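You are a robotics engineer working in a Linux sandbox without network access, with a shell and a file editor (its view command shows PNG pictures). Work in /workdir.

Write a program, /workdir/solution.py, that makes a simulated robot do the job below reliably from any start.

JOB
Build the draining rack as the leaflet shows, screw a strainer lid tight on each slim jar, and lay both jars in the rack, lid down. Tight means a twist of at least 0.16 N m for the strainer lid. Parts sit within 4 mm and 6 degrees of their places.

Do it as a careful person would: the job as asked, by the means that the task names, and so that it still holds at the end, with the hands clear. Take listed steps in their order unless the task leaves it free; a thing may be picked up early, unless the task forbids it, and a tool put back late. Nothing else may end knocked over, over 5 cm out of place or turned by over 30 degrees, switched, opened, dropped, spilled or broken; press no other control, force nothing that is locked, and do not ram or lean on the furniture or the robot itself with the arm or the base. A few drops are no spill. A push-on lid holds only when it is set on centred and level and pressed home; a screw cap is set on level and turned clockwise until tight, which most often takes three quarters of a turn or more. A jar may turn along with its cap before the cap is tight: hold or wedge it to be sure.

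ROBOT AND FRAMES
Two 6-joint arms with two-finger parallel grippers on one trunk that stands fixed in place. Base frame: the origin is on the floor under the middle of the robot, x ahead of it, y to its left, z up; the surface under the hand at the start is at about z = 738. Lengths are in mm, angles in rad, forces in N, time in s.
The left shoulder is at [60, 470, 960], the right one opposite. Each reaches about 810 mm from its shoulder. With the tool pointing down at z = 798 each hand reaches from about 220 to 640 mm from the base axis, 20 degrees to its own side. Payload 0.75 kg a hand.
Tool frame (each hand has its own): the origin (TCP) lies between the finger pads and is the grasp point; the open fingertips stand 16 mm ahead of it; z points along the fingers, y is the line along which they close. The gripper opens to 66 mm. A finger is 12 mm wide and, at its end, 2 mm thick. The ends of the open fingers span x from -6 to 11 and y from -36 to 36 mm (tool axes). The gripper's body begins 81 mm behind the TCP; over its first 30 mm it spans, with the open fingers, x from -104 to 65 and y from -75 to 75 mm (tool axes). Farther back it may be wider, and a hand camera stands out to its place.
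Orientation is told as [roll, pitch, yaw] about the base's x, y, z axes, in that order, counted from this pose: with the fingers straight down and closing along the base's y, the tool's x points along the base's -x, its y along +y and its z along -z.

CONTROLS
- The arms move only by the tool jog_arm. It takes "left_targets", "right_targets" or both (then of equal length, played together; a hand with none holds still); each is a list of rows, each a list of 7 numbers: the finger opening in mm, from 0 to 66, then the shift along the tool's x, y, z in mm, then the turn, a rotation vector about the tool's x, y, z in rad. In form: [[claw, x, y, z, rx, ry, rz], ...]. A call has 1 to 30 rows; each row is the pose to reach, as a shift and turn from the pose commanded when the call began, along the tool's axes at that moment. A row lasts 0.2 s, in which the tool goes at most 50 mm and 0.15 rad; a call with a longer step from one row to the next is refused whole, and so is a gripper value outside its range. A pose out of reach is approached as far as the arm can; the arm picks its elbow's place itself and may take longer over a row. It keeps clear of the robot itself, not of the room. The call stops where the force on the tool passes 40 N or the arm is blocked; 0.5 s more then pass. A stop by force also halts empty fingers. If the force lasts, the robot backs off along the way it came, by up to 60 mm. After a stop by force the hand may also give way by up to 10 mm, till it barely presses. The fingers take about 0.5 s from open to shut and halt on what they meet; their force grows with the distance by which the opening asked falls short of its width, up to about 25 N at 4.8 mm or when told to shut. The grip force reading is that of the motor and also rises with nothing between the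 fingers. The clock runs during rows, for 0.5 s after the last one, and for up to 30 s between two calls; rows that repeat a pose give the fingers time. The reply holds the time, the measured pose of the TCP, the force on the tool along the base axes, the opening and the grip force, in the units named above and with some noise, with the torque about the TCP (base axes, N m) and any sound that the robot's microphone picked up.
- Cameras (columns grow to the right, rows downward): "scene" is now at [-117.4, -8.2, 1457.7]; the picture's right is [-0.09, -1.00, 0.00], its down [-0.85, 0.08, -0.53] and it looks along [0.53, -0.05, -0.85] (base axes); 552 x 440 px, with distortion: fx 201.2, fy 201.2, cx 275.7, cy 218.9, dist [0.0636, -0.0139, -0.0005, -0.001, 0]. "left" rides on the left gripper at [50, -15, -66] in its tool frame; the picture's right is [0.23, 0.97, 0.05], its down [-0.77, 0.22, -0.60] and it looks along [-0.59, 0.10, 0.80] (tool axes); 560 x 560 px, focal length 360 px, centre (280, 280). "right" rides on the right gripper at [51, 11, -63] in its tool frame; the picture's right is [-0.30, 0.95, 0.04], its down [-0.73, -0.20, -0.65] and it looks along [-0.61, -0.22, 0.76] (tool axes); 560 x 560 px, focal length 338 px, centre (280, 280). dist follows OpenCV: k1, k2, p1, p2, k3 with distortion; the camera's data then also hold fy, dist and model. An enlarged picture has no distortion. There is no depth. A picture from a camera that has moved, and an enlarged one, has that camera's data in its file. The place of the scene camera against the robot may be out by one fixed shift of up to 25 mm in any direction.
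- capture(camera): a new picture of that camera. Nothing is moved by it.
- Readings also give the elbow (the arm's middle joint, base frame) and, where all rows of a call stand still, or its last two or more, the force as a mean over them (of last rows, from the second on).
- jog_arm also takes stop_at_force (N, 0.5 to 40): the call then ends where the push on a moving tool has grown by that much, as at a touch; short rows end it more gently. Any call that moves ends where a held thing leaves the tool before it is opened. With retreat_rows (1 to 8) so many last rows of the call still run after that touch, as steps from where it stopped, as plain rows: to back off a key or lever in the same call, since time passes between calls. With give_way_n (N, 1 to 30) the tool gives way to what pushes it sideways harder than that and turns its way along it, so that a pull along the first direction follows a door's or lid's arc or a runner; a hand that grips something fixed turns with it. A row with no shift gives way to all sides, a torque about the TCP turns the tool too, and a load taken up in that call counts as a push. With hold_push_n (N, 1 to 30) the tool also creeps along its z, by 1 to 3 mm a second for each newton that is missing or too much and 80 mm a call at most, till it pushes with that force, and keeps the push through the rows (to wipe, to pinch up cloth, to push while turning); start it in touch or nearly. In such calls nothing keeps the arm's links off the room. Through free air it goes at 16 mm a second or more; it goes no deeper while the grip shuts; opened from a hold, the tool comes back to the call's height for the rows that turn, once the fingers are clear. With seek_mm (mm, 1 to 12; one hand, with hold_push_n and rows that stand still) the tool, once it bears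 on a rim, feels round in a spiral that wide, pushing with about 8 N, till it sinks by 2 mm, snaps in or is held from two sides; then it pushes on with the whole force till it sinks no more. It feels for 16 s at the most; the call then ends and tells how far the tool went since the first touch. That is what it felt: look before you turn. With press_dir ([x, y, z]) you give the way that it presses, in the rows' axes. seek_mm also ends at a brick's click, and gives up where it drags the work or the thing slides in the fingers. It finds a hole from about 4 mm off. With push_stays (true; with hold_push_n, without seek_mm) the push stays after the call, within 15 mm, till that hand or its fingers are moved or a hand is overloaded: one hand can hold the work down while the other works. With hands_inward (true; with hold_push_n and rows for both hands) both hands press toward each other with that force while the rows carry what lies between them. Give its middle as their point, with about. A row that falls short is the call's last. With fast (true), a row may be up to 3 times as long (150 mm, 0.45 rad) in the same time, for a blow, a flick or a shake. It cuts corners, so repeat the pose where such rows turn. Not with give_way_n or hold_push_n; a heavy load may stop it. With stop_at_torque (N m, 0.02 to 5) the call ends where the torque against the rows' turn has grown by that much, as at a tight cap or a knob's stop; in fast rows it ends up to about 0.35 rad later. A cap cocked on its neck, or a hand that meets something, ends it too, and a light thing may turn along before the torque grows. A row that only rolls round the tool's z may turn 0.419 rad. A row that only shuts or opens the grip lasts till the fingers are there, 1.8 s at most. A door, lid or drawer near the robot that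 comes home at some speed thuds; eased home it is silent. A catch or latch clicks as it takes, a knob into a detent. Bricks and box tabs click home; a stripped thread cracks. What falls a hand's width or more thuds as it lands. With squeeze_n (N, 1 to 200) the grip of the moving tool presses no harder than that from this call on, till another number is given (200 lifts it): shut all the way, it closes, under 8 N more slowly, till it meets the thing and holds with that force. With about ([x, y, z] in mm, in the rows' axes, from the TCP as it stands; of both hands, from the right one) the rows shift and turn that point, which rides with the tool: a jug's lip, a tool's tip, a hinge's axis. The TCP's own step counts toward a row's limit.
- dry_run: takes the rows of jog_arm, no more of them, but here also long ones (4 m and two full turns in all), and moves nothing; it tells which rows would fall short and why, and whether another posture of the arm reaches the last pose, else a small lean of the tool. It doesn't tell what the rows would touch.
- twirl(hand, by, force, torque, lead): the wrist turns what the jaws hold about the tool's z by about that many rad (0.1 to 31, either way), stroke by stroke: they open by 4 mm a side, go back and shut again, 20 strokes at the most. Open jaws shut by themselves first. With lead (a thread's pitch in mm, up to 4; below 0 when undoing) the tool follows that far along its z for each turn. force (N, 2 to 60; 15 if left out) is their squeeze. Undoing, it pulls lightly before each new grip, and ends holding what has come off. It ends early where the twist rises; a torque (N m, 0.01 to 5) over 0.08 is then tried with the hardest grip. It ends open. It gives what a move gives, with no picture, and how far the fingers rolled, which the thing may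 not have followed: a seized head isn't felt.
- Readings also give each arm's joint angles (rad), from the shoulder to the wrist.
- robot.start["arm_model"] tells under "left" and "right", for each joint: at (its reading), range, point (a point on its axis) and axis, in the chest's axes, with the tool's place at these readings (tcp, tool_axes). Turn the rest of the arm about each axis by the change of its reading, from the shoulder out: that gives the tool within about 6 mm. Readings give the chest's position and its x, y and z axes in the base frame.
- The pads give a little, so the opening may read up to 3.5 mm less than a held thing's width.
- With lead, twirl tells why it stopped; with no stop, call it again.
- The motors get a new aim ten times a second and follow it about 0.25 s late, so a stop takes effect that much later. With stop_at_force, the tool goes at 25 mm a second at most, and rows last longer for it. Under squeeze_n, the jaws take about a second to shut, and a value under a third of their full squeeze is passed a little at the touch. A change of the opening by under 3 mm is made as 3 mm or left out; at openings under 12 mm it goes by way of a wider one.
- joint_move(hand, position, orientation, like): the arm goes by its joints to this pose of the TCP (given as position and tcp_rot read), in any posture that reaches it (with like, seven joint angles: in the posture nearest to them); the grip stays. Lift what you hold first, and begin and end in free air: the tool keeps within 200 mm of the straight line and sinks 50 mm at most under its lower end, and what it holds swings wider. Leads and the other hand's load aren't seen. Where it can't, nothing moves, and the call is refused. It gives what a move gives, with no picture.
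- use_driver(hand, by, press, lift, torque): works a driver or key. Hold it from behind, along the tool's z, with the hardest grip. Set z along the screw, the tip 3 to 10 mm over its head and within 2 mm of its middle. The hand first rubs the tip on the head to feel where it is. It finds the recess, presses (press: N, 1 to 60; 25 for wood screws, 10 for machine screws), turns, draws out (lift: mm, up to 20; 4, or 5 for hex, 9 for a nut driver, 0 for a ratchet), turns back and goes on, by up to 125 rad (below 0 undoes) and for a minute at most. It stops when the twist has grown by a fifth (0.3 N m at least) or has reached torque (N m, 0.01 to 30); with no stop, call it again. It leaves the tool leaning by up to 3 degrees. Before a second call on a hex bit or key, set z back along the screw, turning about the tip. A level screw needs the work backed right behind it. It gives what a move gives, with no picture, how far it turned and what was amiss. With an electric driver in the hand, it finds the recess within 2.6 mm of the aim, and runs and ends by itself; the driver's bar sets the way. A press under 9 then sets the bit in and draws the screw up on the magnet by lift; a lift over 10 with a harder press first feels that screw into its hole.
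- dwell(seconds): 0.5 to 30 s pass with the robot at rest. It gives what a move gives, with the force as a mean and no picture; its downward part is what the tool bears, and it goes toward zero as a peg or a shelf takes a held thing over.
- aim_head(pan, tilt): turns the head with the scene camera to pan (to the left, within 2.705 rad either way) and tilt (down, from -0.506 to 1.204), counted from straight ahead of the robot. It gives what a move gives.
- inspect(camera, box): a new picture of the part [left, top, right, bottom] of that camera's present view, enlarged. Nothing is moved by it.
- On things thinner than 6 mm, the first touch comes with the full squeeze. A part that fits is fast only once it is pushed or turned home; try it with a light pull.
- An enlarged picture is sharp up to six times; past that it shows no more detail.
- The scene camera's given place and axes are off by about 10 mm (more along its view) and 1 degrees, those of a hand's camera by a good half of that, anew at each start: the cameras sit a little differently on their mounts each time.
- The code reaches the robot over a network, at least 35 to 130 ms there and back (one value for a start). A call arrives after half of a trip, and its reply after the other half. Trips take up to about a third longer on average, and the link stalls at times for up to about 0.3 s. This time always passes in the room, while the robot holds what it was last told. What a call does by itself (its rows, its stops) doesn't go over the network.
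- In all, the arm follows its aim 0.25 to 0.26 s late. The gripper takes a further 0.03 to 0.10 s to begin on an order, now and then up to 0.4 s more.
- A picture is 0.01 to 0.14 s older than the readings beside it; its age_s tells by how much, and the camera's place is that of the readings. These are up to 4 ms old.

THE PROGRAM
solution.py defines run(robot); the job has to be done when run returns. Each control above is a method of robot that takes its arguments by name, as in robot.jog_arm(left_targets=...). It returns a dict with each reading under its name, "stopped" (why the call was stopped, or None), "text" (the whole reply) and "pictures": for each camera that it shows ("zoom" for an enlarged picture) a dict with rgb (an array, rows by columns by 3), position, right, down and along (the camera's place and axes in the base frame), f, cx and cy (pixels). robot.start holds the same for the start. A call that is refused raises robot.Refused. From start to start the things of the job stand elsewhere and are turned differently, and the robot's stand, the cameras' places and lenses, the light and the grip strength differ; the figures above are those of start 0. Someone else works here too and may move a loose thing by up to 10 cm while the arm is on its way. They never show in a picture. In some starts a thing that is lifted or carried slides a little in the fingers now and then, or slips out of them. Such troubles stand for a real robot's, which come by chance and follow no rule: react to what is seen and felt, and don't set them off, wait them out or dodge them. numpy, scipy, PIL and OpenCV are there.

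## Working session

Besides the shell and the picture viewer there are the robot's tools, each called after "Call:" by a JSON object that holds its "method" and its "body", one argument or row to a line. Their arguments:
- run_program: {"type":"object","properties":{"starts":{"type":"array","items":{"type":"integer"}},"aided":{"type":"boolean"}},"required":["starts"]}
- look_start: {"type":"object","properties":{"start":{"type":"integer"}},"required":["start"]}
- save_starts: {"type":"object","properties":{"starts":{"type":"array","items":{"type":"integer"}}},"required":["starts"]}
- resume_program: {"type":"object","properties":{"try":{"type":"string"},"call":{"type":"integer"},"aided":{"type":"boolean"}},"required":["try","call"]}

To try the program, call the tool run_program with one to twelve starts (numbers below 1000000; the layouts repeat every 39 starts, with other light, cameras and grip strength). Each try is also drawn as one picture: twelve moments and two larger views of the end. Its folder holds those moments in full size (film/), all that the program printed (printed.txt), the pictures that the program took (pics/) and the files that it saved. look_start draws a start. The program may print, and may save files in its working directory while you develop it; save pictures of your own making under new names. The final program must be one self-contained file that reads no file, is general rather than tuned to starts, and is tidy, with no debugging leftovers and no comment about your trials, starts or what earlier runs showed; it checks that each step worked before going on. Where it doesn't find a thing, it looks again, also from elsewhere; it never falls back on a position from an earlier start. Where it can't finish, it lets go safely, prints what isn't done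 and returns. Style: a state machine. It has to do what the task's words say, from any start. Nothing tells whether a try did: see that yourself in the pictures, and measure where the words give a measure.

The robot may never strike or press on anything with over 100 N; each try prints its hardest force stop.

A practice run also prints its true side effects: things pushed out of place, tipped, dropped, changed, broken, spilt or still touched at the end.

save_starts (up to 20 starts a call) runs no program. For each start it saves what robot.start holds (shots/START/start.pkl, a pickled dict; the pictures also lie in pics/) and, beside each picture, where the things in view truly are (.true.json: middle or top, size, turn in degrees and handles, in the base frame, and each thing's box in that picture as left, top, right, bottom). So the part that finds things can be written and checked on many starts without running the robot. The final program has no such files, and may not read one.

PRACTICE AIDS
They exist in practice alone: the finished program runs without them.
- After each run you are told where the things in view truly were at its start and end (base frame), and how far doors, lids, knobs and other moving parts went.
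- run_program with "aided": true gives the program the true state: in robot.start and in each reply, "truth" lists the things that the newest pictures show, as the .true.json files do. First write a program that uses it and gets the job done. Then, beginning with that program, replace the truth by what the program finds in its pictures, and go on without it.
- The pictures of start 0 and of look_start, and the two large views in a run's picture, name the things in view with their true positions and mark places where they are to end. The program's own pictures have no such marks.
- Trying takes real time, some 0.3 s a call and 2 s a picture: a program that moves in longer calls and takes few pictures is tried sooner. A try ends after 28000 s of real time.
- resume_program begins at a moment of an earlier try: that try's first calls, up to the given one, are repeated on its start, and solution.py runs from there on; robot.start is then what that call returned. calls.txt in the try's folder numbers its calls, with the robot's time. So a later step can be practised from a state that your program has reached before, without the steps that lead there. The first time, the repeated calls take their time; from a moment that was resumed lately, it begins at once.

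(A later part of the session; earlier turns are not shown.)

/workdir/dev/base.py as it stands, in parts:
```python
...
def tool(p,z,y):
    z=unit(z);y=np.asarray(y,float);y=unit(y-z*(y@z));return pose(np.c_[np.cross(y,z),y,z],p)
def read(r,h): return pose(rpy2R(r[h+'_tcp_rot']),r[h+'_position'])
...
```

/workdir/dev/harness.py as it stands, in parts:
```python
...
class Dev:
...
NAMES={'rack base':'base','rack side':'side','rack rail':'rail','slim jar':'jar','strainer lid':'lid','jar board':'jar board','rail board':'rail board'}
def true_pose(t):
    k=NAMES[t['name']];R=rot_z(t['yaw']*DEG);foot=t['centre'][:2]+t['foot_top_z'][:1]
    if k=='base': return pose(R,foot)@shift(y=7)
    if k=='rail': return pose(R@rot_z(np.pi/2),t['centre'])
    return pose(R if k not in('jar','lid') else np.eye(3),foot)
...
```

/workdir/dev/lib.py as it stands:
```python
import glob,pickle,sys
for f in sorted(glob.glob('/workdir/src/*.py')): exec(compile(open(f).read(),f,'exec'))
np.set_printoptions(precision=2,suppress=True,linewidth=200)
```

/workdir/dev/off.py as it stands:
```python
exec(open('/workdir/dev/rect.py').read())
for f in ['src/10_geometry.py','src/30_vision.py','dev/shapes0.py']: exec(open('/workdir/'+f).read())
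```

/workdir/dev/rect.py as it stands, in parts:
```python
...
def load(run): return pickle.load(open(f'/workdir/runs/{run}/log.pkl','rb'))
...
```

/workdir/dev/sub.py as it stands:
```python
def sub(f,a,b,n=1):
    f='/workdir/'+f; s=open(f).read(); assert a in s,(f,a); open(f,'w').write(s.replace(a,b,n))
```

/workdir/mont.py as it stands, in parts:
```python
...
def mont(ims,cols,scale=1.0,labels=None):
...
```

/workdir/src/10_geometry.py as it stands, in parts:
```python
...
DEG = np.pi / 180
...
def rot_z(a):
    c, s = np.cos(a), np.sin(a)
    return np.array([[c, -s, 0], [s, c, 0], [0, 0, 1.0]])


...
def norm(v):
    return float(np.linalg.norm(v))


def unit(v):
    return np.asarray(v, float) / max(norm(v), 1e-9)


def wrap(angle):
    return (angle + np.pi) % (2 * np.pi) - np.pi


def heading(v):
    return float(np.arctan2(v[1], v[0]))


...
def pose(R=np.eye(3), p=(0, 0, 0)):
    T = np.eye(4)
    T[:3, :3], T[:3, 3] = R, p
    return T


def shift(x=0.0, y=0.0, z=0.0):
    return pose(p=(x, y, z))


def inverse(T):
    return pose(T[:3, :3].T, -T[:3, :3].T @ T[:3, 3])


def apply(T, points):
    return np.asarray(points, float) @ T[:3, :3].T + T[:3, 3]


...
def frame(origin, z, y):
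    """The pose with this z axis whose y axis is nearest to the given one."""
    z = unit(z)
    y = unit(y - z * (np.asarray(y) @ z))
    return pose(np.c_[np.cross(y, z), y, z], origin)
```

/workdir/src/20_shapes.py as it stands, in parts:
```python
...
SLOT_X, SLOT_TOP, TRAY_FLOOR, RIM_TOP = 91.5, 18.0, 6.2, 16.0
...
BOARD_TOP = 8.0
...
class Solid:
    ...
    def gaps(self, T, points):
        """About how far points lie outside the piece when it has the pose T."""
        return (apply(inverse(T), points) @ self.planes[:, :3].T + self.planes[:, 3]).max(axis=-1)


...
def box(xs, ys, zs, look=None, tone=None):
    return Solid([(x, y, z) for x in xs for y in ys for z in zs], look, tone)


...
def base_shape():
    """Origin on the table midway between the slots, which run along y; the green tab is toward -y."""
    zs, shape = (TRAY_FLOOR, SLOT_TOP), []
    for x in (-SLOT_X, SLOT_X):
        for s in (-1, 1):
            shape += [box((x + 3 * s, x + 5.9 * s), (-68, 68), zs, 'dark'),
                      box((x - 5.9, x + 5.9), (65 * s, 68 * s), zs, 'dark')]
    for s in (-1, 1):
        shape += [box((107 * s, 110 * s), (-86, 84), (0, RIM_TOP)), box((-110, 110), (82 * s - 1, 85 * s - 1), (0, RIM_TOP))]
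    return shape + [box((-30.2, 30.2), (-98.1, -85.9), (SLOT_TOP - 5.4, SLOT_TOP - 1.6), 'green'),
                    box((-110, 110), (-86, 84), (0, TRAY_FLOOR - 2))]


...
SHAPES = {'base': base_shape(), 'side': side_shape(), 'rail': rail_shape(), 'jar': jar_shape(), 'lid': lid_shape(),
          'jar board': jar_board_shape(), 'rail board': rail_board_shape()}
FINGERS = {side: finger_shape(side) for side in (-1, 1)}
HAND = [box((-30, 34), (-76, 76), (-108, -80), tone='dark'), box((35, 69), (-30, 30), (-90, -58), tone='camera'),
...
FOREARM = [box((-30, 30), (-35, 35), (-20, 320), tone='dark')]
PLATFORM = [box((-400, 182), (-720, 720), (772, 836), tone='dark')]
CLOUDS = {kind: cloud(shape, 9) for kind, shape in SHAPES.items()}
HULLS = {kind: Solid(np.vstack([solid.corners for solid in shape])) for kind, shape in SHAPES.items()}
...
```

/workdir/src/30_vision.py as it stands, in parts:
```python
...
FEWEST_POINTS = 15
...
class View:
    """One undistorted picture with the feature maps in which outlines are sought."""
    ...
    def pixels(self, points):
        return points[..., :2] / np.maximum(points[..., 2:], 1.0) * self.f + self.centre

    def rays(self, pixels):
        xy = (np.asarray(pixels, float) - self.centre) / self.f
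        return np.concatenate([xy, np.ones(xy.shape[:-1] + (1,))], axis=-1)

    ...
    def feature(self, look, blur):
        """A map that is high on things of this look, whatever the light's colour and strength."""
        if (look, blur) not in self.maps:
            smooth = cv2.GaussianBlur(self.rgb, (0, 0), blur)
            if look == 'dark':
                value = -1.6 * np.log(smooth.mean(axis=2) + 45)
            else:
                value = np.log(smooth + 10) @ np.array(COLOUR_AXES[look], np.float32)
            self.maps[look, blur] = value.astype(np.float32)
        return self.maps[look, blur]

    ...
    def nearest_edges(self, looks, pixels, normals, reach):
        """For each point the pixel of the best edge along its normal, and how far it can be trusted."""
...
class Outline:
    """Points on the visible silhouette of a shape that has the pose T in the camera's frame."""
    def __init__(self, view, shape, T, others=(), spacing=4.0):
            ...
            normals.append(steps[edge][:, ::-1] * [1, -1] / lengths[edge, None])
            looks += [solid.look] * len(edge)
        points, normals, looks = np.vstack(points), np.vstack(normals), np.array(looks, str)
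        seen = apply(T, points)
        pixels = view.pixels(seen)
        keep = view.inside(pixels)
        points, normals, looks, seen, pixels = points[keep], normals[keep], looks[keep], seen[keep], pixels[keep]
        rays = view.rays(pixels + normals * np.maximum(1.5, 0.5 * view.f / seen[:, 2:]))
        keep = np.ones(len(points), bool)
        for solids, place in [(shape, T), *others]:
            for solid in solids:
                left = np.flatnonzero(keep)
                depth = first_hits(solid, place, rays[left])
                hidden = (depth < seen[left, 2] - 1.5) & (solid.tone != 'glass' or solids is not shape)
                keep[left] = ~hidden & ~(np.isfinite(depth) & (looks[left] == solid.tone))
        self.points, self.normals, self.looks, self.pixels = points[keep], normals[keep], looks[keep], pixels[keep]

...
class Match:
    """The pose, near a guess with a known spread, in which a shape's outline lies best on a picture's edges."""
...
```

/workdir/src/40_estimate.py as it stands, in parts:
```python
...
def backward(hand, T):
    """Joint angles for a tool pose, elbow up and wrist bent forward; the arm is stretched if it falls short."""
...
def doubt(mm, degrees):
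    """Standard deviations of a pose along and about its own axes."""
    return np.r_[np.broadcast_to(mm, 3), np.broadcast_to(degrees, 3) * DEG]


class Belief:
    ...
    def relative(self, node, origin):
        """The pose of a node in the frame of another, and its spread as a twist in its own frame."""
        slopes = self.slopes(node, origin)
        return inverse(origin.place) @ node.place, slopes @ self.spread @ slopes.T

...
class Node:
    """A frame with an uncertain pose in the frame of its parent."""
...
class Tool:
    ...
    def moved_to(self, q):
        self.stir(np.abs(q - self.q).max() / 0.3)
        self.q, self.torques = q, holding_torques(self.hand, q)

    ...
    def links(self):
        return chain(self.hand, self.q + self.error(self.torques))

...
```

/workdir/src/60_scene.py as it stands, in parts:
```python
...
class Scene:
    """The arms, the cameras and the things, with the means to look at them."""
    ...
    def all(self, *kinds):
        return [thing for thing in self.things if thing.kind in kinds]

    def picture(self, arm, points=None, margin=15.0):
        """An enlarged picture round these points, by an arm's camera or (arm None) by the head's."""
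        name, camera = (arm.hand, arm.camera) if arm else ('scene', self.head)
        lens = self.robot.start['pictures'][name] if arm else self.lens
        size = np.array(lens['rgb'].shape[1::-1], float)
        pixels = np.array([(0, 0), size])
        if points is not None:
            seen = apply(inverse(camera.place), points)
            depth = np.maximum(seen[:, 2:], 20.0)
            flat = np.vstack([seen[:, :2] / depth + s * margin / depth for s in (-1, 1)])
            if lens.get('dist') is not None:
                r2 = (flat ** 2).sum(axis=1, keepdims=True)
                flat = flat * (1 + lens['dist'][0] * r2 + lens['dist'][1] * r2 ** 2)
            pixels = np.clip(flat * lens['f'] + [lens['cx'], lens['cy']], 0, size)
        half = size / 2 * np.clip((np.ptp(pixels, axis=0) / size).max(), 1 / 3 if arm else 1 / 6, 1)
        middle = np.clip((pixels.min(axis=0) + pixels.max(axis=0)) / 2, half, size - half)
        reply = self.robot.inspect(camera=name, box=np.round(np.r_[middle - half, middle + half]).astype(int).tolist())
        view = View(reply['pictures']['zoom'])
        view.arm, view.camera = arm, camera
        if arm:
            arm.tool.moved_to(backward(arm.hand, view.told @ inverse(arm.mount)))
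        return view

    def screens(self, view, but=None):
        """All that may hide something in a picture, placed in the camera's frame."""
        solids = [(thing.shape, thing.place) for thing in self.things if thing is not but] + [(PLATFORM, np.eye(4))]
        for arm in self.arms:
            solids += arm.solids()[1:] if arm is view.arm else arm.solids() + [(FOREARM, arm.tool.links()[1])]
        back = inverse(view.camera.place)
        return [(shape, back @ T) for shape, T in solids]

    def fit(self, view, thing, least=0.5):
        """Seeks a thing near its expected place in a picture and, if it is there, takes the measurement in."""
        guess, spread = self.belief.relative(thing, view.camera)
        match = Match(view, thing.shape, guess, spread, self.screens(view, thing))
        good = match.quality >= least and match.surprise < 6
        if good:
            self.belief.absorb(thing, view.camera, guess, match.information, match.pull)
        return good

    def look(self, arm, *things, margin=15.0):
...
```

Call:
{"method": "run_program", "body": {
  "starts": [4,5,8,11,10,42,45,48],
  "aided": true
}}

```text
start 4: the program ran to its end; ended at 74 s after 41 calls; force stops 0; side effects: none; picture: runs/012_start4/film.png
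truly, at the start (base frame, mm): rack base middle [450.0, -3.0, 760.0], turned -77.0 degrees; rack rail middle [392.0, 263.0, 777.0], turned 9.0 degrees; rack rail middle [446.0, 271.0, 777.0], turned 9.0 degrees; rack rail middle [500.0, 280.0, 777.0], turned 9.0 degrees; rack side middle [503.0, -384.0, 809.0], turned 83.0 degrees; slim jar middle [549.0, -211.0, 812.0], turned 126.0 degrees; rack side middle [485.0, -400.0, 809.0], turned 82.0 degrees; slim jar middle [528.0, -321.0, 812.0], turned -70.0 degrees; strainer lid middle [478.0, -197.0, 766.0], turned 53.0 degrees; strainer lid middle [466.0, -289.0, 766.0], turned -106.0 degrees; jar board middle [506.0, -300.0, 761.0], turned -97.0 degrees; rail board middle [445.0, 271.0, 764.0], turned -81.0 degrees
truly, at the end (base frame, mm): rack base middle [450.0, -3.0, 760.0], turned -77.0 degrees; rack rail middle [392.0, 263.0, 777.0], turned 9.0 degrees; rack rail middle [446.0, 271.0, 777.0], turned 9.0 degrees; rack rail middle [500.0, 280.0, 777.0], turned 9.0 degrees; rack side middle [503.0, -384.0, 809.0], turned 83.0 degrees; slim jar middle [549.0, -211.0, 812.0], turned 126.0 degrees; rack side middle [485.0, -400.0, 809.0], turned 82.0 degrees; slim jar middle [528.0, -321.0, 812.0], turned -70.0 degrees; strainer lid middle [478.0, -197.0, 766.0], turned 53.0 degrees; strainer lid middle [466.0, -289.0, 766.0], turned -106.0 degrees; rail board middle [445.0, 271.0, 764.0], turned -81.0 degrees; jar board middle [506.0, -300.0, 761.0], turned -97.0 degrees

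start 5: the program ran to its end; ended at 76 s after 41 calls; force stops 0; side effects: none; picture: runs/012_start5/film.png
truly, at the start (base frame, mm): rack base middle [558.0, -7.0, 751.0], turned -102.0 degrees; rack rail middle [452.0, 274.0, 768.0], turned -16.0 degrees; rack rail middle [505.0, 259.0, 768.0], turned -3.0 degrees; rack rail middle [558.0, 244.0, 768.0], turned -16.0 degrees; rack side middle [565.0, -386.0, 801.0], turned 108.0 degrees; slim jar middle [550.0, -212.0, 803.0], turned -149.0 degrees; rack side middle [569.0, -415.0, 801.0], turned 103.0 degrees; slim jar middle [596.0, -285.0, 803.0], turned -124.0 degrees; strainer lid middle [464.0, -224.0, 757.0], turned 46.0 degrees; strainer lid middle [490.0, -302.0, 757.0], turned 91.0 degrees; jar board middle [543.0, -303.0, 752.0], turned -77.0 degrees; rail board middle [504.0, 259.0, 755.0], turned -106.0 degrees
truly, at the end (base frame, mm): rack base middle [558.0, -7.0, 751.0], turned -102.0 degrees; rack rail middle [452.0, 274.0, 768.0], turned -16.0 degrees; rack rail middle [505.0, 259.0, 768.0], turned -3.0 degrees; rack rail middle [558.0, 244.0, 768.0], turned -16.0 degrees; rack side middle [565.0, -386.0, 801.0], turned 108.0 degrees; slim jar middle [550.0, -212.0, 803.0], turned -149.0 degrees; rack side middle [569.0, -415.0, 801.0], turned 103.0 degrees; slim jar middle [596.0, -285.0, 803.0], turned -124.0 degrees; strainer lid middle [464.0, -224.0, 757.0], turned 46.0 degrees; strainer lid middle [490.0, -302.0, 757.0], turned 91.0 degrees; jar board middle [543.0, -303.0, 752.0], turned -77.0 degrees; rail board middle [504.0, 259.0, 755.0], turned -106.0 degrees

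start 8: the program ran to its end; ended at 75 s after 41 calls; force stops 0; side effects: none; picture: runs/012_start8/film.png
truly, at the start (base frame, mm): rack base middle [517.0, -23.0, 742.0], turned -99.0 degrees; rack rail middle [517.0, 237.0, 759.0], turned -1.0 degrees; rack rail middle [572.0, 236.0, 759.0], turned -1.0 degrees; rack rail middle [627.0, 236.0, 759.0], turned -1.0 degrees; rack side middle [577.0, -389.0, 792.0], turned 94.0 degrees; slim jar middle [606.0, -200.0, 794.0], turned -138.0 degrees; rack side middle [571.0, -421.0, 792.0], turned 91.0 degrees; slim jar middle [629.0, -307.0, 794.0], turned 150.0 degrees; strainer lid middle [506.0, -221.0, 748.0], turned 78.0 degrees; strainer lid middle [518.0, -331.0, 748.0], turned 152.0 degrees; jar board middle [570.0, -306.0, 743.0], turned -89.0 degrees
truly, at the end (base frame, mm): rack base middle [517.0, -23.0, 742.0], turned -99.0 degrees; rack rail middle [517.0, 237.0, 759.0], turned -1.0 degrees; rack rail middle [572.0, 236.0, 759.0], turned -1.0 degrees; rack rail middle [627.0, 236.0, 759.0], turned -1.0 degrees; rack side middle [577.0, -389.0, 792.0], turned 94.0 degrees; slim jar middle [606.0, -200.0, 794.0], turned -138.0 degrees; rack side middle [571.0, -421.0, 792.0], turned 91.0 degrees; slim jar middle [629.0, -307.0, 794.0], turned 150.0 degrees; strainer lid middle [506.0, -221.0, 748.0], turned 78.0 degrees; strainer lid middle [518.0, -331.0, 748.0], turned 152.0 degrees; jar board middle [570.0, -306.0, 743.0], turned -89.0 degrees

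start 11: the program ran to its end; ended at 76 s after 41 calls; force stops 0; side effects: none; picture: runs/012_start11/film.png
truly, at the start (base frame, mm): rack base middle [450.0, 41.0, 755.0], turned -176.0 degrees; rack rail middle [478.0, 320.0, 772.0], turned 2.0 degrees; rack rail middle [533.0, 322.0, 772.0], turned 2.0 degrees; rack rail middle [587.0, 324.0, 772.0], turned 2.0 degrees; rack side middle [591.0, -292.0, 805.0], turned 111.0 degrees; slim jar middle [573.0, -92.0, 807.0], turned 177.0 degrees; rack side middle [599.0, -323.0, 805.0], turned 108.0 degrees; slim jar middle [601.0, -210.0, 807.0], turned 25.0 degrees; strainer lid middle [508.0, -129.0, 761.0], turned -107.0 degrees; strainer lid middle [530.0, -221.0, 761.0], turned -89.0 degrees; jar board middle [563.0, -214.0, 756.0], turned -72.0 degrees; rail board middle [532.0, 322.0, 759.0], turned -88.0 degrees
truly, at the end (base frame, mm): rack base middle [450.0, 41.0, 755.0], turned -176.0 degrees; rack rail middle [478.0, 320.0, 772.0], turned 2.0 degrees; rack rail middle [533.0, 322.0, 772.0], turned 2.0 degrees; rack rail middle [587.0, 324.0, 772.0], turned 2.0 degrees; rack side middle [591.0, -292.0, 805.0], turned 111.0 degrees; slim jar middle [573.0, -92.0, 807.0], turned 177.0 degrees; rack side middle [599.0, -323.0, 805.0], turned 108.0 degrees; slim jar middle [601.0, -210.0, 807.0], turned 25.0 degrees; strainer lid middle [508.0, -129.0, 761.0], turned -107.0 degrees; strainer lid middle [530.0, -221.0, 761.0], turned -89.0 degrees; rail board middle [532.0, 322.0, 759.0], turned -88.0 degrees

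start 10: the program ran to its end; ended at 75 s after 41 calls; force stops 0; side effects: none; picture: runs/012_start10/film.png
truly, at the start (base frame, mm): rack base middle [538.0, 40.0, 754.0], turned -85.0 degrees; rack rail middle [462.0, 296.0, 771.0], turned -177.0 degrees; rack rail middle [517.0, 299.0, 771.0], turned -165.0 degrees; rack rail middle [572.0, 302.0, 771.0], turned 3.0 degrees; rack side middle [547.0, -343.0, 804.0], turned 89.0 degrees; slim jar middle [592.0, -192.0, 806.0], turned 176.0 degrees; rack side middle [525.0, -377.0, 804.0], turned 91.0 degrees; slim jar middle [580.0, -297.0, 806.0], turned 27.0 degrees; strainer lid middle [506.0, -196.0, 760.0], turned 23.0 degrees; strainer lid middle [500.0, -292.0, 760.0], turned -175.0 degrees; jar board middle [548.0, -273.0, 755.0], turned -91.0 degrees; rail board middle [517.0, 299.0, 758.0], turned -87.0 degrees
truly, at the end (base frame, mm): rack base middle [538.0, 40.0, 754.0], turned -85.0 degrees; rack rail middle [462.0, 296.0, 771.0], turned -177.0 degrees; rack rail middle [517.0, 299.0, 771.0], turned -165.0 degrees; rack rail middle [572.0, 302.0, 771.0], turned 3.0 degrees; rack side middle [547.0, -343.0, 804.0], turned 89.0 degrees; slim jar middle [592.0, -192.0, 806.0], turned 176.0 degrees; rack side middle [525.0, -377.0, 804.0], turned 91.0 degrees; slim jar middle [580.0, -297.0, 806.0], turned 27.0 degrees; strainer lid middle [506.0, -196.0, 760.0], turned 23.0 degrees; strainer lid middle [500.0, -292.0, 760.0], turned -175.0 degrees; rail board middle [517.0, 299.0, 758.0], turned -87.0 degrees; jar board middle [548.0, -273.0, 755.0], turned -91.0 degrees

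start 42: the program ran to its end; ended at 74 s after 41 calls; force stops 0; side effects: none; picture: runs/012_start42/film.png
truly, at the start (base frame, mm): rack base middle [534.0, -78.0, 752.0], turned 0.0 degrees; rack rail middle [484.0, 236.0, 769.0], turned -4.0 degrees; rack rail middle [539.0, 232.0, 769.0], turned -4.0 degrees; rack rail middle [594.0, 229.0, 769.0], turned -4.0 degrees; rack side middle [525.0, -392.0, 801.0], turned 98.0 degrees; slim jar middle [525.0, -228.0, 804.0], turned 97.0 degrees; rack side middle [507.0, -441.0, 801.0], turned 93.0 degrees; slim jar middle [547.0, -304.0, 804.0], turned -164.0 degrees; strainer lid middle [430.0, -250.0, 758.0], turned 166.0 degrees; strainer lid middle [456.0, -331.0, 758.0], turned -92.0 degrees; jar board middle [497.0, -340.0, 753.0], turned -83.0 degrees
truly, at the end (base frame, mm): rack base middle [534.0, -78.0, 752.0], turned 0.0 degrees; rack rail middle [484.0, 236.0, 769.0], turned -4.0 degrees; rack rail middle [539.0, 232.0, 769.0], turned -4.0 degrees; rack rail middle [594.0, 229.0, 769.0], turned -4.0 degrees; rack side middle [525.0, -392.0, 801.0], turned 98.0 degrees; slim jar middle [525.0, -228.0, 804.0], turned 97.0 degrees; rack side middle [507.0, -441.0, 801.0], turned 93.0 degrees; slim jar middle [547.0, -304.0, 804.0], turned -164.0 degrees; strainer lid middle [430.0, -250.0, 758.0], turned 166.0 degrees; strainer lid middle [456.0, -331.0, 758.0], turned -92.0 degrees; jar board middle [497.0, -340.0, 753.0], turned -83.0 degrees; rail board middle [538.0, 232.0, 756.0], turned -94.0 degrees

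start 45: the program ran to its end; ended at 75 s after 41 calls; force stops 0; side effects: none; picture: runs/012_start45/film.png
truly, at the start (base frame, mm): rack base middle [548.0, -11.0, 745.0], turned 9.0 degrees; rack rail middle [472.0, 274.0, 757.0], turned 157.0 degrees; rack rail middle [550.0, 273.0, 762.0], turned 0.0 degrees; rack rail middle [612.0, 286.0, 757.0], turned 178.0 degrees; rack side middle [586.0, -342.0, 794.0], turned 102.0 degrees; slim jar middle [612.0, -182.0, 797.0], turned -18.0 degrees; rack side middle [606.0, -365.0, 794.0], turned 111.0 degrees; slim jar middle [592.0, -259.0, 797.0], turned -173.0 degrees; strainer lid middle [507.0, -179.0, 751.0], turned 16.0 degrees; strainer lid middle [515.0, -276.0, 751.0], turned 102.0 degrees; jar board middle [572.0, -274.0, 746.0], turned -78.0 degrees; rail board middle [550.0, 273.0, 749.0], turned -90.0 degrees
truly, at the end (base frame, mm): rack base middle [548.0, -11.0, 745.0], turned 9.0 degrees; rack rail middle [472.0, 274.0, 757.0], turned 157.0 degrees; rack rail middle [550.0, 273.0, 762.0], turned 0.0 degrees; rack rail middle [612.0, 286.0, 757.0], turned 178.0 degrees; rack side middle [586.0, -342.0, 794.0], turned 102.0 degrees; slim jar middle [612.0, -182.0, 797.0], turned -18.0 degrees; rack side middle [606.0, -365.0, 794.0], turned 111.0 degrees; slim jar middle [592.0, -259.0, 797.0], turned -173.0 degrees; strainer lid middle [507.0, -179.0, 751.0], turned 16.0 degrees; strainer lid middle [515.0, -276.0, 751.0], turned 102.0 degrees; rail board middle [550.0, 273.0, 749.0], turned -90.0 degrees; jar board middle [572.0, -274.0, 746.0], turned -78.0 degrees

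start 48: the program ran to its end; ended at 74 s after 41 calls; force stops 0; side effects: none; picture: runs/012_start48/film.png
truly, at the start (base frame, mm): rack base middle [545.0, -9.0, 757.0], turned -9.0 degrees; rack rail middle [470.0, 290.0, 774.0], turned -18.0 degrees; rack rail middle [522.0, 273.0, 774.0], turned -18.0 degrees; rack rail middle [574.0, 256.0, 774.0], turned -18.0 degrees; rack side middle [493.0, -368.0, 806.0], turned 81.0 degrees; slim jar middle [554.0, -223.0, 809.0], turned 28.0 degrees; rack side middle [510.0, -399.0, 806.0], turned 72.0 degrees; slim jar middle [530.0, -309.0, 809.0], turned 133.0 degrees; strainer lid middle [463.0, -189.0, 763.0], turned 101.0 degrees; strainer lid middle [453.0, -269.0, 763.0], turned 24.0 degrees; jar board middle [504.0, -299.0, 758.0], turned -99.0 degrees; rail board middle [521.0, 273.0, 761.0], turned -108.0 degrees
truly, at the end (base frame, mm): rack base middle [545.0, -9.0, 757.0], turned -9.0 degrees; rack rail middle [470.0, 290.0, 774.0], turned -18.0 degrees; rack rail middle [522.0, 273.0, 774.0], turned -18.0 degrees; rack rail middle [574.0, 256.0, 774.0], turned -18.0 degrees; rack side middle [493.0, -368.0, 806.0], turned 81.0 degrees; slim jar middle [554.0, -223.0, 809.0], turned 28.0 degrees; rack side middle [510.0, -399.0, 806.0], turned 72.0 degrees; slim jar middle [530.0, -309.0, 809.0], turned 133.0 degrees; strainer lid middle [463.0, -189.0, 763.0], turned 101.0 degrees; strainer lid middle [453.0, -269.0, 763.0], turned 24.0 degrees; jar board middle [504.0, -299.0, 758.0], turned -99.0 degrees; rail board middle [521.0, 273.0, 761.0], turned -108.0 degrees
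```

```bash
cd /workdir && cat > src/35_search.py <<'EOF'
# ---------------------------------------------------------------- finding things anywhere on the table

def turned(T, step, span=360):
    return [pose(rot_z(angle * DEG)) @ T for angle in range(0, span, step)]


SPOTS = np.array([(x, y, 0) for x in range(230, 745, 5) for y in range(-590, 500, 5)], np.float32)
POSTURES = {'base': turned(np.eye(4), 5), 'side': turned(shift(z=BOARD_TOP), 8), 'rail': turned(shift(z=25), 4, 180),
            'jar': [shift(z=BOARD_TOP)], 'lid': [shift(z=BOARD_TOP)],
            'jar board': turned(np.eye(4), 5), 'rail board': turned(np.eye(4), 5, 180)}
NUDGES = np.stack(np.meshgrid(*[(-1, 0, 1)] * 4), axis=-1).reshape(-1, 4)
CLEAR_CONTRAST = 0.14


def edge_strength(view, outline, rows, seen, blur_mm):
    """From 0 to 1, how clear an edge lies at each of the points `seen`, which are (outline rows, trials, 3)."""
    blur = max(round(2 * blur_mm * view.f / float(seen[0, :, 2].mean())) / 2, 0.8)
    contrast = view.contrast(outline.looks[rows], view.pixels(seen), outline.normals[rows, None], blur)
    return np.clip(contrast / CLEAR_CONTRAST, -0.3, 1)


def proposals(view, kind, postures, count):
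    """Poses, anywhere in a view, at which much of a shape's outline meets edges."""
    back, found = inverse(view.place), []
    spots = SPOTS[view.inside(view.pixels(apply(back, SPOTS)), 10) & (apply(back, SPOTS)[:, 2] < 2 * view.place[2, 3])]
    if not len(spots):
        return []
    moves = (spots @ back[:3, :3].T).astype(np.float32)
    for T in postures:
        outline = Outline(view, SHAPES[kind], back @ shift(*spots.mean(axis=0)) @ T)
        if len(outline) < FEWEST_POINTS:
            continue
        left = np.arange(len(spots))
        for points, kept in ((14, 500), (90, 40)):
            rows = np.linspace(0, len(outline) - 1, points).astype(int)
            seen = apply(back @ T, outline.points[rows]).astype(np.float32)[:, None] + moves[left]
            score = edge_strength(view, outline, rows, seen, 2.2).mean(axis=0)
            order = np.argsort(-score)[:kept]
            left, score = left[order], score[order]
        found += [(value, shift(*spot) @ T) for value, spot in zip(score, spots[left])]
    chosen = []
    for _, T in sorted(found, key=lambda pair: -pair[0]):
        if all(norm(T[:3, 3] - other[:3, 3]) > 11 or norm(T[:3, :3] - other[:3, :3]) > 0.4 for other in chosen):
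            chosen.append(T)
        if len(chosen) == count:
            break
    return chosen


class Sighting:
    """A proposed pose, nudged to where it agrees best with several views."""

    def __init__(self, views, kind, T):
        self.kind, self.shape, self.views = kind, SHAPES[kind], views
        outlines = [(view, Outline(view, self.shape, inverse(view.place) @ T, spacing=6.0)) for view in views]
        outlines = [(view, outline) for view, outline in outlines if len(outline)]
        scale = np.array([1, 1, any(view.arm for view in views), (kind not in ROUND) / HULLS[kind].radius])
        for step in (3.0, 3.0, 2.0, 2.0, 1.0, 1.0, 0.5):
            trials = np.array([pose(rot_z(a) @ T[:3, :3], T[:3, 3] + (x, y, z))
                               for x, y, z, a in np.unique(NUDGES * scale * step, axis=0)])
            score = np.zeros(len(trials))
            for view, outline in outlines:
                seen = (inverse(view.place) @ trials)[:, :3] @ np.c_[outline.points, np.ones(len(outline))].T
                score += edge_strength(view, outline, slice(None), seen.transpose(2, 0, 1), 0.8 * step).sum(axis=0)
            T = trials[score.argmax()]
        self.T = T

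    def weigh(self, others):
        """Sets how much of the outline that the other solids leave visible is confirmed, in all and as a share."""
        confirmed, length = 0.0, 0.0
        for view in self.views:
            back = inverse(view.place)
            outline = Outline(view, self.shape, back @ self.T, view.robot + [(shape, back @ T) for shape, T in others])
            if len(outline):
                mm = apply(back @ self.T, outline.points)[:, 2].mean() / view.f
                targets, trust = view.nearest_edges(outline.looks, outline.pixels, outline.normals, max(2.0, 2.0 / mm))
                misses = np.linalg.norm(targets - outline.pixels, axis=1) / max(1.2, 1.3 / mm)
                confirmed += 4 * mm * (trust * np.exp(-0.5 * misses ** 2)).sum()
                length += 4 * mm * len(outline)
        self.evidence, self.share = confirmed - 0.45 * length, confirmed / (length + 15)
        return self.evidence


def overlap(kind, T, other_kind, other_T):
    """Whether two things would have to share space."""
    def inside(points, shape, place):
        return np.mean(np.min([solid.gaps(place, points) for solid in shape], axis=0) < 1.0)
    return max(inside(apply(T, CLOUDS[kind]), SHAPES[other_kind], other_T),
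               inside(apply(other_T, CLOUDS[other_kind]), SHAPES[kind], T)) > 0.1


def sightings(views, kind, count, known, postures=None):
    """The best-confirmed poses for up to `count` things of a kind; `known` lists other things as (kind, pose)."""
    pool = [Sighting(views, kind, T) for view in views for T in proposals(view, kind, postures or POSTURES[kind], 3 + 2 * count)]
    solids = [(SHAPES[other], T) for other, T in known]
    for sighting in pool:
        sighting.weigh(solids)
    pool = [sighting for sighting in pool if sighting.share > 0.3 and not any(
        overlap(kind, sighting.T, other, T) for other, T in known if other == kind)]
    chosen = []
    for _ in range(count if count == 1 else 2 * count):
        chosen = chosen[len(chosen) >= count:]
        free = [one for one in pool if not any(overlap(kind, one.T, kind, other.T) for other in chosen)]
        screens = solids + [(other.shape, other.T) for other in chosen]
        best = max(free, key=lambda one: one.weigh(screens), default=None)
        if best and best.share > 0.5:
            chosen.append(best)
    return chosen


EOF
python - <<'EOF'
import sys; sys.path.insert(0,'dev')
from sub import sub
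sub('src/20_shapes.py',"FINGERS = {","ROUND = ('jar', 'lid')\nFINGERS = {")
sub('src/20_shapes.py','''    zs, shape = (TRAY_FLOOR, SLOT_TOP), []
    for x in (-SLOT_X, SLOT_X):
        for s in (-1, 1):
            shape += [box((x + 3 * s, x + 5.9 * s), (-68, 68), zs, 'dark'),
                      box((x - 5.9, x + 5.9), (65 * s, 68 * s), zs, 'dark')]
''','''    shape = []
    for x in (-SLOT_X, SLOT_X):
        for s in (-1, 1):
            for xs, ys in (((x + 3 * s, x + 5.9 * s), (-68, 68)), ((x - 5.9, x + 5.9), (65 * s, 68 * s))):
                shape += [box(xs, ys, (TRAY_FLOOR, SLOT_TOP), 'dark'), box(xs, ys, (SLOT_TOP, SLOT_TOP + 0.02), 'sheen')]
''')
sub('src/30_vision.py','''            if look == 'dark':
                value = -1.6 * np.log(smooth.mean(axis=2) + 45)
''','''            if look == 'dark':
                value = -1.6 * np.log(smooth.mean(axis=2) + 45)
            elif look == 'sheen':
                value = 2.0 * np.log(smooth.mean(axis=2) + 25)
''')
sub('src/30_vision.py','''        keep = np.ones(len(points), bool)
''','''        keep, backed = np.ones(len(points), bool), looks != 'sheen'
''')
sub('src/30_vision.py','''        self.points, self.normals, self.looks, self.pixels = points[keep]''','''                backed[left] |= np.isfinite(depth) & (solid.tone == 'dark')
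        keep &= backed
        self.points, self.normals, self.looks, self.pixels = points[keep]''')
sub('src/30_vision.py','''        for solids, place in [(shape, T), *others]:
            for solid in solids:
''','''        middle = unit(rays.sum(axis=0))
        spread = np.arccos(np.min(rays @ middle / np.linalg.norm(rays, axis=1), initial=1.0))
        for solids, place in [(shape, T), *others]:
            centres = apply(place, [solid.centre for solid in solids])
            distances = np.linalg.norm(centres, axis=1)
            aside = distances * np.sin(np.clip(np.arccos(np.clip(centres @ middle / distances, -1, 1)) - spread, 0, np.pi / 2))
            for solid in [solid for solid, gap in zip(solids, aside) if gap < solid.radius]:
''')
sub('src/60_scene.py','''        if arm:
            arm.tool.moved_to(backward(arm.hand, view.told @ inverse(arm.mount)))
        return view

    def screens(self, view, but=None):
        """All that may hide something in a picture, placed in the camera's frame."""
        solids = [(thing.shape, thing.place) for thing in self.things if thing is not but] + [(PLATFORM, np.eye(4))]
        for arm in self.arms:
            solids += arm.solids()[1:] if arm is view.arm else arm.solids() + [(FOREARM, arm.tool.links()[1])]
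        back = inverse(view.camera.place)
        return [(shape, back @ T) for shape, T in solids]

    def fit(self, view, thing, least=0.5):
        """Seeks a thing near its expected place in a picture and, if it is there, takes the measurement in."""
        guess, spread = self.belief.relative(thing, view.camera)
        match = Match(view, thing.shape, guess, spread, self.screens(view, thing))
''','''        if arm:
            arm.tool.moved_to(backward(arm.hand, view.told @ inverse(arm.mount)))
        return self.situate(view)

    def situate(self, view):
        """Notes where a view's camera now stands over the table, and which parts of the robot may hide things."""
        solids = [(PLATFORM, np.eye(4))]
        for arm in self.arms:
            solids += arm.solids()[1:] if arm is view.arm else arm.solids() + [(FOREARM, arm.tool.links()[1])]
        view.place = inverse(self.table.place) @ view.camera.place
        view.robot = [(shape, inverse(view.camera.place) @ T) for shape, T in solids]
        return view

    def fit(self, view, thing, least=0.5, within=None):
        """Seeks a thing near its expected place in a picture and, if it is there, takes the measurement in."""
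        guess, spread = self.belief.relative(thing, view.camera)
        back = inverse(view.camera.place)
        screens = self.situate(view).robot + [(other.shape, back @ other.place) for other in self.things if other is not thing]
        match = Match(view, thing.shape, guess, spread if within is None else np.diag(within ** 2), screens)
''')
EOF
cat > dev/replay.py <<'EOF'
from lib import *
import os,time
exec(open('/workdir/dev/harness.py').read())
def log(*a):
    if not Dev.mute: print(*a)
Dev.mute=True
class Fake:
    def __init__(s,D): s.start=D['start']
def open_run(run):
    D=pickle.load(open('/workdir/'+run+'/cal.pkl','rb'));sc=Scene(Fake(D));Dev.truth=D['truth']
    sc.lens=D['lens'];sc.head=Node(sc.belief,None,View(sc.lens).told,doubt((12,12,18),1.0))
    def view(i):
        r=D['rec'][i];v=View(r['pic']);v.arm={'left':sc.left,'right':sc.right,None:None}[r['hand']];v.camera=v.arm.camera if v.arm else sc.head
        for a,q in zip(sc.arms,r['qs']): a.tool.moved_to(q)
        Dev.n=i
        return sc.situate(v)
    return D,sc,view
RUNS=['runs/011_start1','runs/011_start2']+['runs/012_start%d'%k for k in (4,5,8,10,11,42,45,48)]
os.makedirs('/tmp/w/ov',exist_ok=True);os.chdir('/tmp/w')
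EOF
cat > dev/t_det.py <<'EOF'
from replay import *
for run in RUNS[int(sys.argv[1]):int(sys.argv[2])]:
    D,sc,view=open_run(run);vs=[view(i) for i in range(3)];known=[]
    print(run)
    for kind,n in (('lid',2),('base',1),('rail',3),('jar',2),('side',2),('rail board',1),('jar board',1)):
        t0=time.time();S=sightings(vs,kind,n,known);out=[]
        for s in S:
            known.append((kind,s.T));c=apply(sc.table.place@s.T,HULLS[kind].centre)
            ts=[t for t in Dev.truth if NAMES.get(t['name'])==kind]
            if ts:
                t=min(ts,key=lambda t:norm(c-t['centre']));e=(c-t['centre'])[:2];a=wrap(heading(s.T[:3,0])-heading(true_pose(t)[:3,0]))/DEG
                if kind in('rail','rail board'): a=(a+90)%180-90
            else: e=c[:2];a=0
            out.append('(%.0f %.0f %.0f° q%.2f)'%(*e,a,s.share))
        print('  ',kind,*out,'%.1fs'%(time.time()-t0),end=';')
    print()
EOF
cd dev; (python t_det.py 0 5 > /tmp/a.txt 2>&1 & python t_det.py 5 10 > /tmp/b.txt 2>&1; wait); cat /tmp/a.txt /tmp/b.txt
```

```text
runs/011_start1
   lid (-30 10 0° q0.66) (-30 8 0° q0.64) 0.3s;   base (-40 -0 1° q0.62) 3.4s;   rail (16 -18 15° q0.63) (-34 -10 0° q0.59) (18 -18 -14° q0.58) 1.9s;   jar (-34 9 0° q0.57) (-36 14 0° q0.53) 0.4s;   side 2.0s;   rail board (-44 -546 5° q0.53) 1.1s;   jar board (-28 6 -179° q0.60) 1.9s;
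runs/011_start2
   lid (0 8 0° q0.75) (2 7 0° q0.75) 0.3s;   base 3.3s;   rail (8 -1 -1° q0.71) (8 -0 -1° q0.71) (8 -1 -1° q0.69) 1.8s;   jar (-2 6 0° q0.69) (-3 8 0° q0.69) 0.4s;   side (-2 9 -1° q0.84) (-1 8 -2° q0.71) 1.9s;   rail board (16 -533 -1° q0.81) 1.2s;   jar board (0 4 179° q0.72) 2.1s;
runs/012_start4
   lid (4 0 0° q0.85) (4 -2 0° q0.85) 0.3s;   base (2 6 -0° q0.64) 3.6s;   rail (4 12 -0° q0.68) (-1 12 0° q0.68) (2 12 1° q0.66) 2.4s;   jar (8 -0 0° q0.66) (8 -4 0° q0.68) 0.5s;   side (34 215 -0° q0.57) (-58 548 15° q0.59) 2.1s;   rail board (68 -554 -16° q0.59) 1.2s;   jar board (56 44 89° q0.65) 2.0s;
runs/012_start5
   lid (7 2 0° q0.78) (8 2 0° q0.76) 0.3s;   base (28 4 180° q0.53) 3.6s;   rail (13 15 -0° q0.62) (12 19 0° q0.63) (15 16 -0° q0.59) 2.2s;   jar (14 2 0° q0.70) (14 -2 0° q0.72) 0.4s;   side 2.1s;   rail board (15 13 0° q0.55) 1.2s;   jar board (42 58 90° q0.50) 2.1s;
runs/012_start8
   lid (14 18 0° q0.87) (14 16 0° q0.81) 0.3s;   base (13 22 1° q0.79) 3.6s;   rail (12 27 1° q0.70) (13 27 1° q0.69) (14 28 1° q0.63) 2.0s;   jar (18 17 0° q0.72) (18 16 0° q0.78) 0.4s;   side (18 11 0° q0.56) 2.1s;   rail board (586 -272 0° q0.62) 1.3s;   jar board (16 18 180° q0.68) 2.2s;
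runs/012_start10
   lid (24 -10 0° q0.87) (24 -14 0° q0.85) 0.3s;   base (23 -5 1° q0.67) 3.5s;   rail (20 2 0° q0.70) (23 2 0° q0.69) (22 4 1° q0.62) 2.1s;   jar (28 -10 0° q0.70) (30 -14 0° q0.69) 0.4s;   side (26 -16 1° q0.85) (38 -21 0° q0.57) 1.9s;   rail board (57 -566 -4° q0.63) 1.1s;   jar board (26 -10 -179° q0.73) 1.9s;
runs/012_start11
   lid (-12 -30 0° q0.87) (-15 -33 0° q0.80) 0.4s;   base (-10 -24 -1° q0.79) 3.2s;   rail (-6 -20 -1° q0.74) (-6 -21 -1° q0.71) (-4 -22 -1° q0.72) 1.9s;   jar (-10 -30 0° q0.75) (-10 -34 0° q0.77) 0.4s;   side (-60 474 -21° q0.51) (-14 -9 1° q0.54) 2.1s;   rail board (12 -552 15° q0.77) 1.2s;   jar board (550 -244 0° q0.67) 2.1s;
runs/012_start42
   lid (14 -23 0° q0.78) (14 -23 0° q0.78) 0.3s;   base (16 -24 0° q0.80) 3.5s;   rail (16 -22 1° q0.81) (16 -22 -0° q0.80) (16 -21 1° q0.80) 2.2s;   jar (14 -24 0° q0.88) (16 -23 0° q0.83) 0.4s;   side (16 -26 1° q0.88) (18 -25 -0° q0.73) 2.2s;   rail board (17 -23 -0° q0.83) 1.2s;   jar board (56 534 169° q0.71) 2.1s;
runs/012_start45
   lid (6 -16 0° q0.77) (7 -16 0° q0.88) 0.3s;   base (11 -18 -1° q0.62) 3.6s;   rail (8 -18 16° q0.73) (12 -16 -1° q0.71) (8 -19 17° q0.70) 2.2s;   jar (7 -18 0° q0.82) (8 -18 0° q0.85) 0.4s;   side (6 -15 2° q0.57) 2.1s;   rail board (12 -18 -1° q0.82) 1.3s;   jar board (7 -17 179° q0.82) 2.4s;
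runs/012_start48
   lid (14 -31 0° q0.87) (13 -28 0° q0.77) 0.3s;   base (13 -25 0° q0.87) 3.7s;   rail (10 -21 1° q0.75) (10 -21 0° q0.75) (8 -20 1° q0.74) 1.9s;   jar (16 -29 0° q0.76) (19 -32 0° q0.72) 0.4s;   side (8 -8 10° q0.62) (18 -36 -0° q0.73) 1.9s;   rail board (10 -22 1° q0.87) 1.1s;   jar board (31 564 171° q0.66) 2.1s;
```

```bash
cd /workdir/dev && cat > t_show.py <<'EOF'
from replay import *
sys.path.insert(0,'/workdir');from mont import mont
ims=[]
for run in RUNS:
    D,sc,view=open_run(run);v=view(1)
    c=np.mean([t['centre'] for t in Dev.truth if t['name']=='rack side'],0);u=v.pixels(apply(inverse(v.told),c)).astype(int)
    x0=np.clip(u[0]-110,0,552-200);y0=np.clip(u[1]-100,0,240)
    f=v.feature('orange',.8)
    ims+=[np.ascontiguousarray(v.rgb[y0:y0+200,x0:x0+200,::-1].astype(np.uint8)),cv2.cvtColor(np.clip((f-np.median(f))*140+30,0,255).astype(np.uint8)[y0:y0+200,x0:x0+200],cv2.COLOR_GRAY2BGR)]
cv2.imwrite('/workdir/pics/a.png',mont(ims,6,1.25))
EOF
python t_show.py
```

```text
(no output)
```

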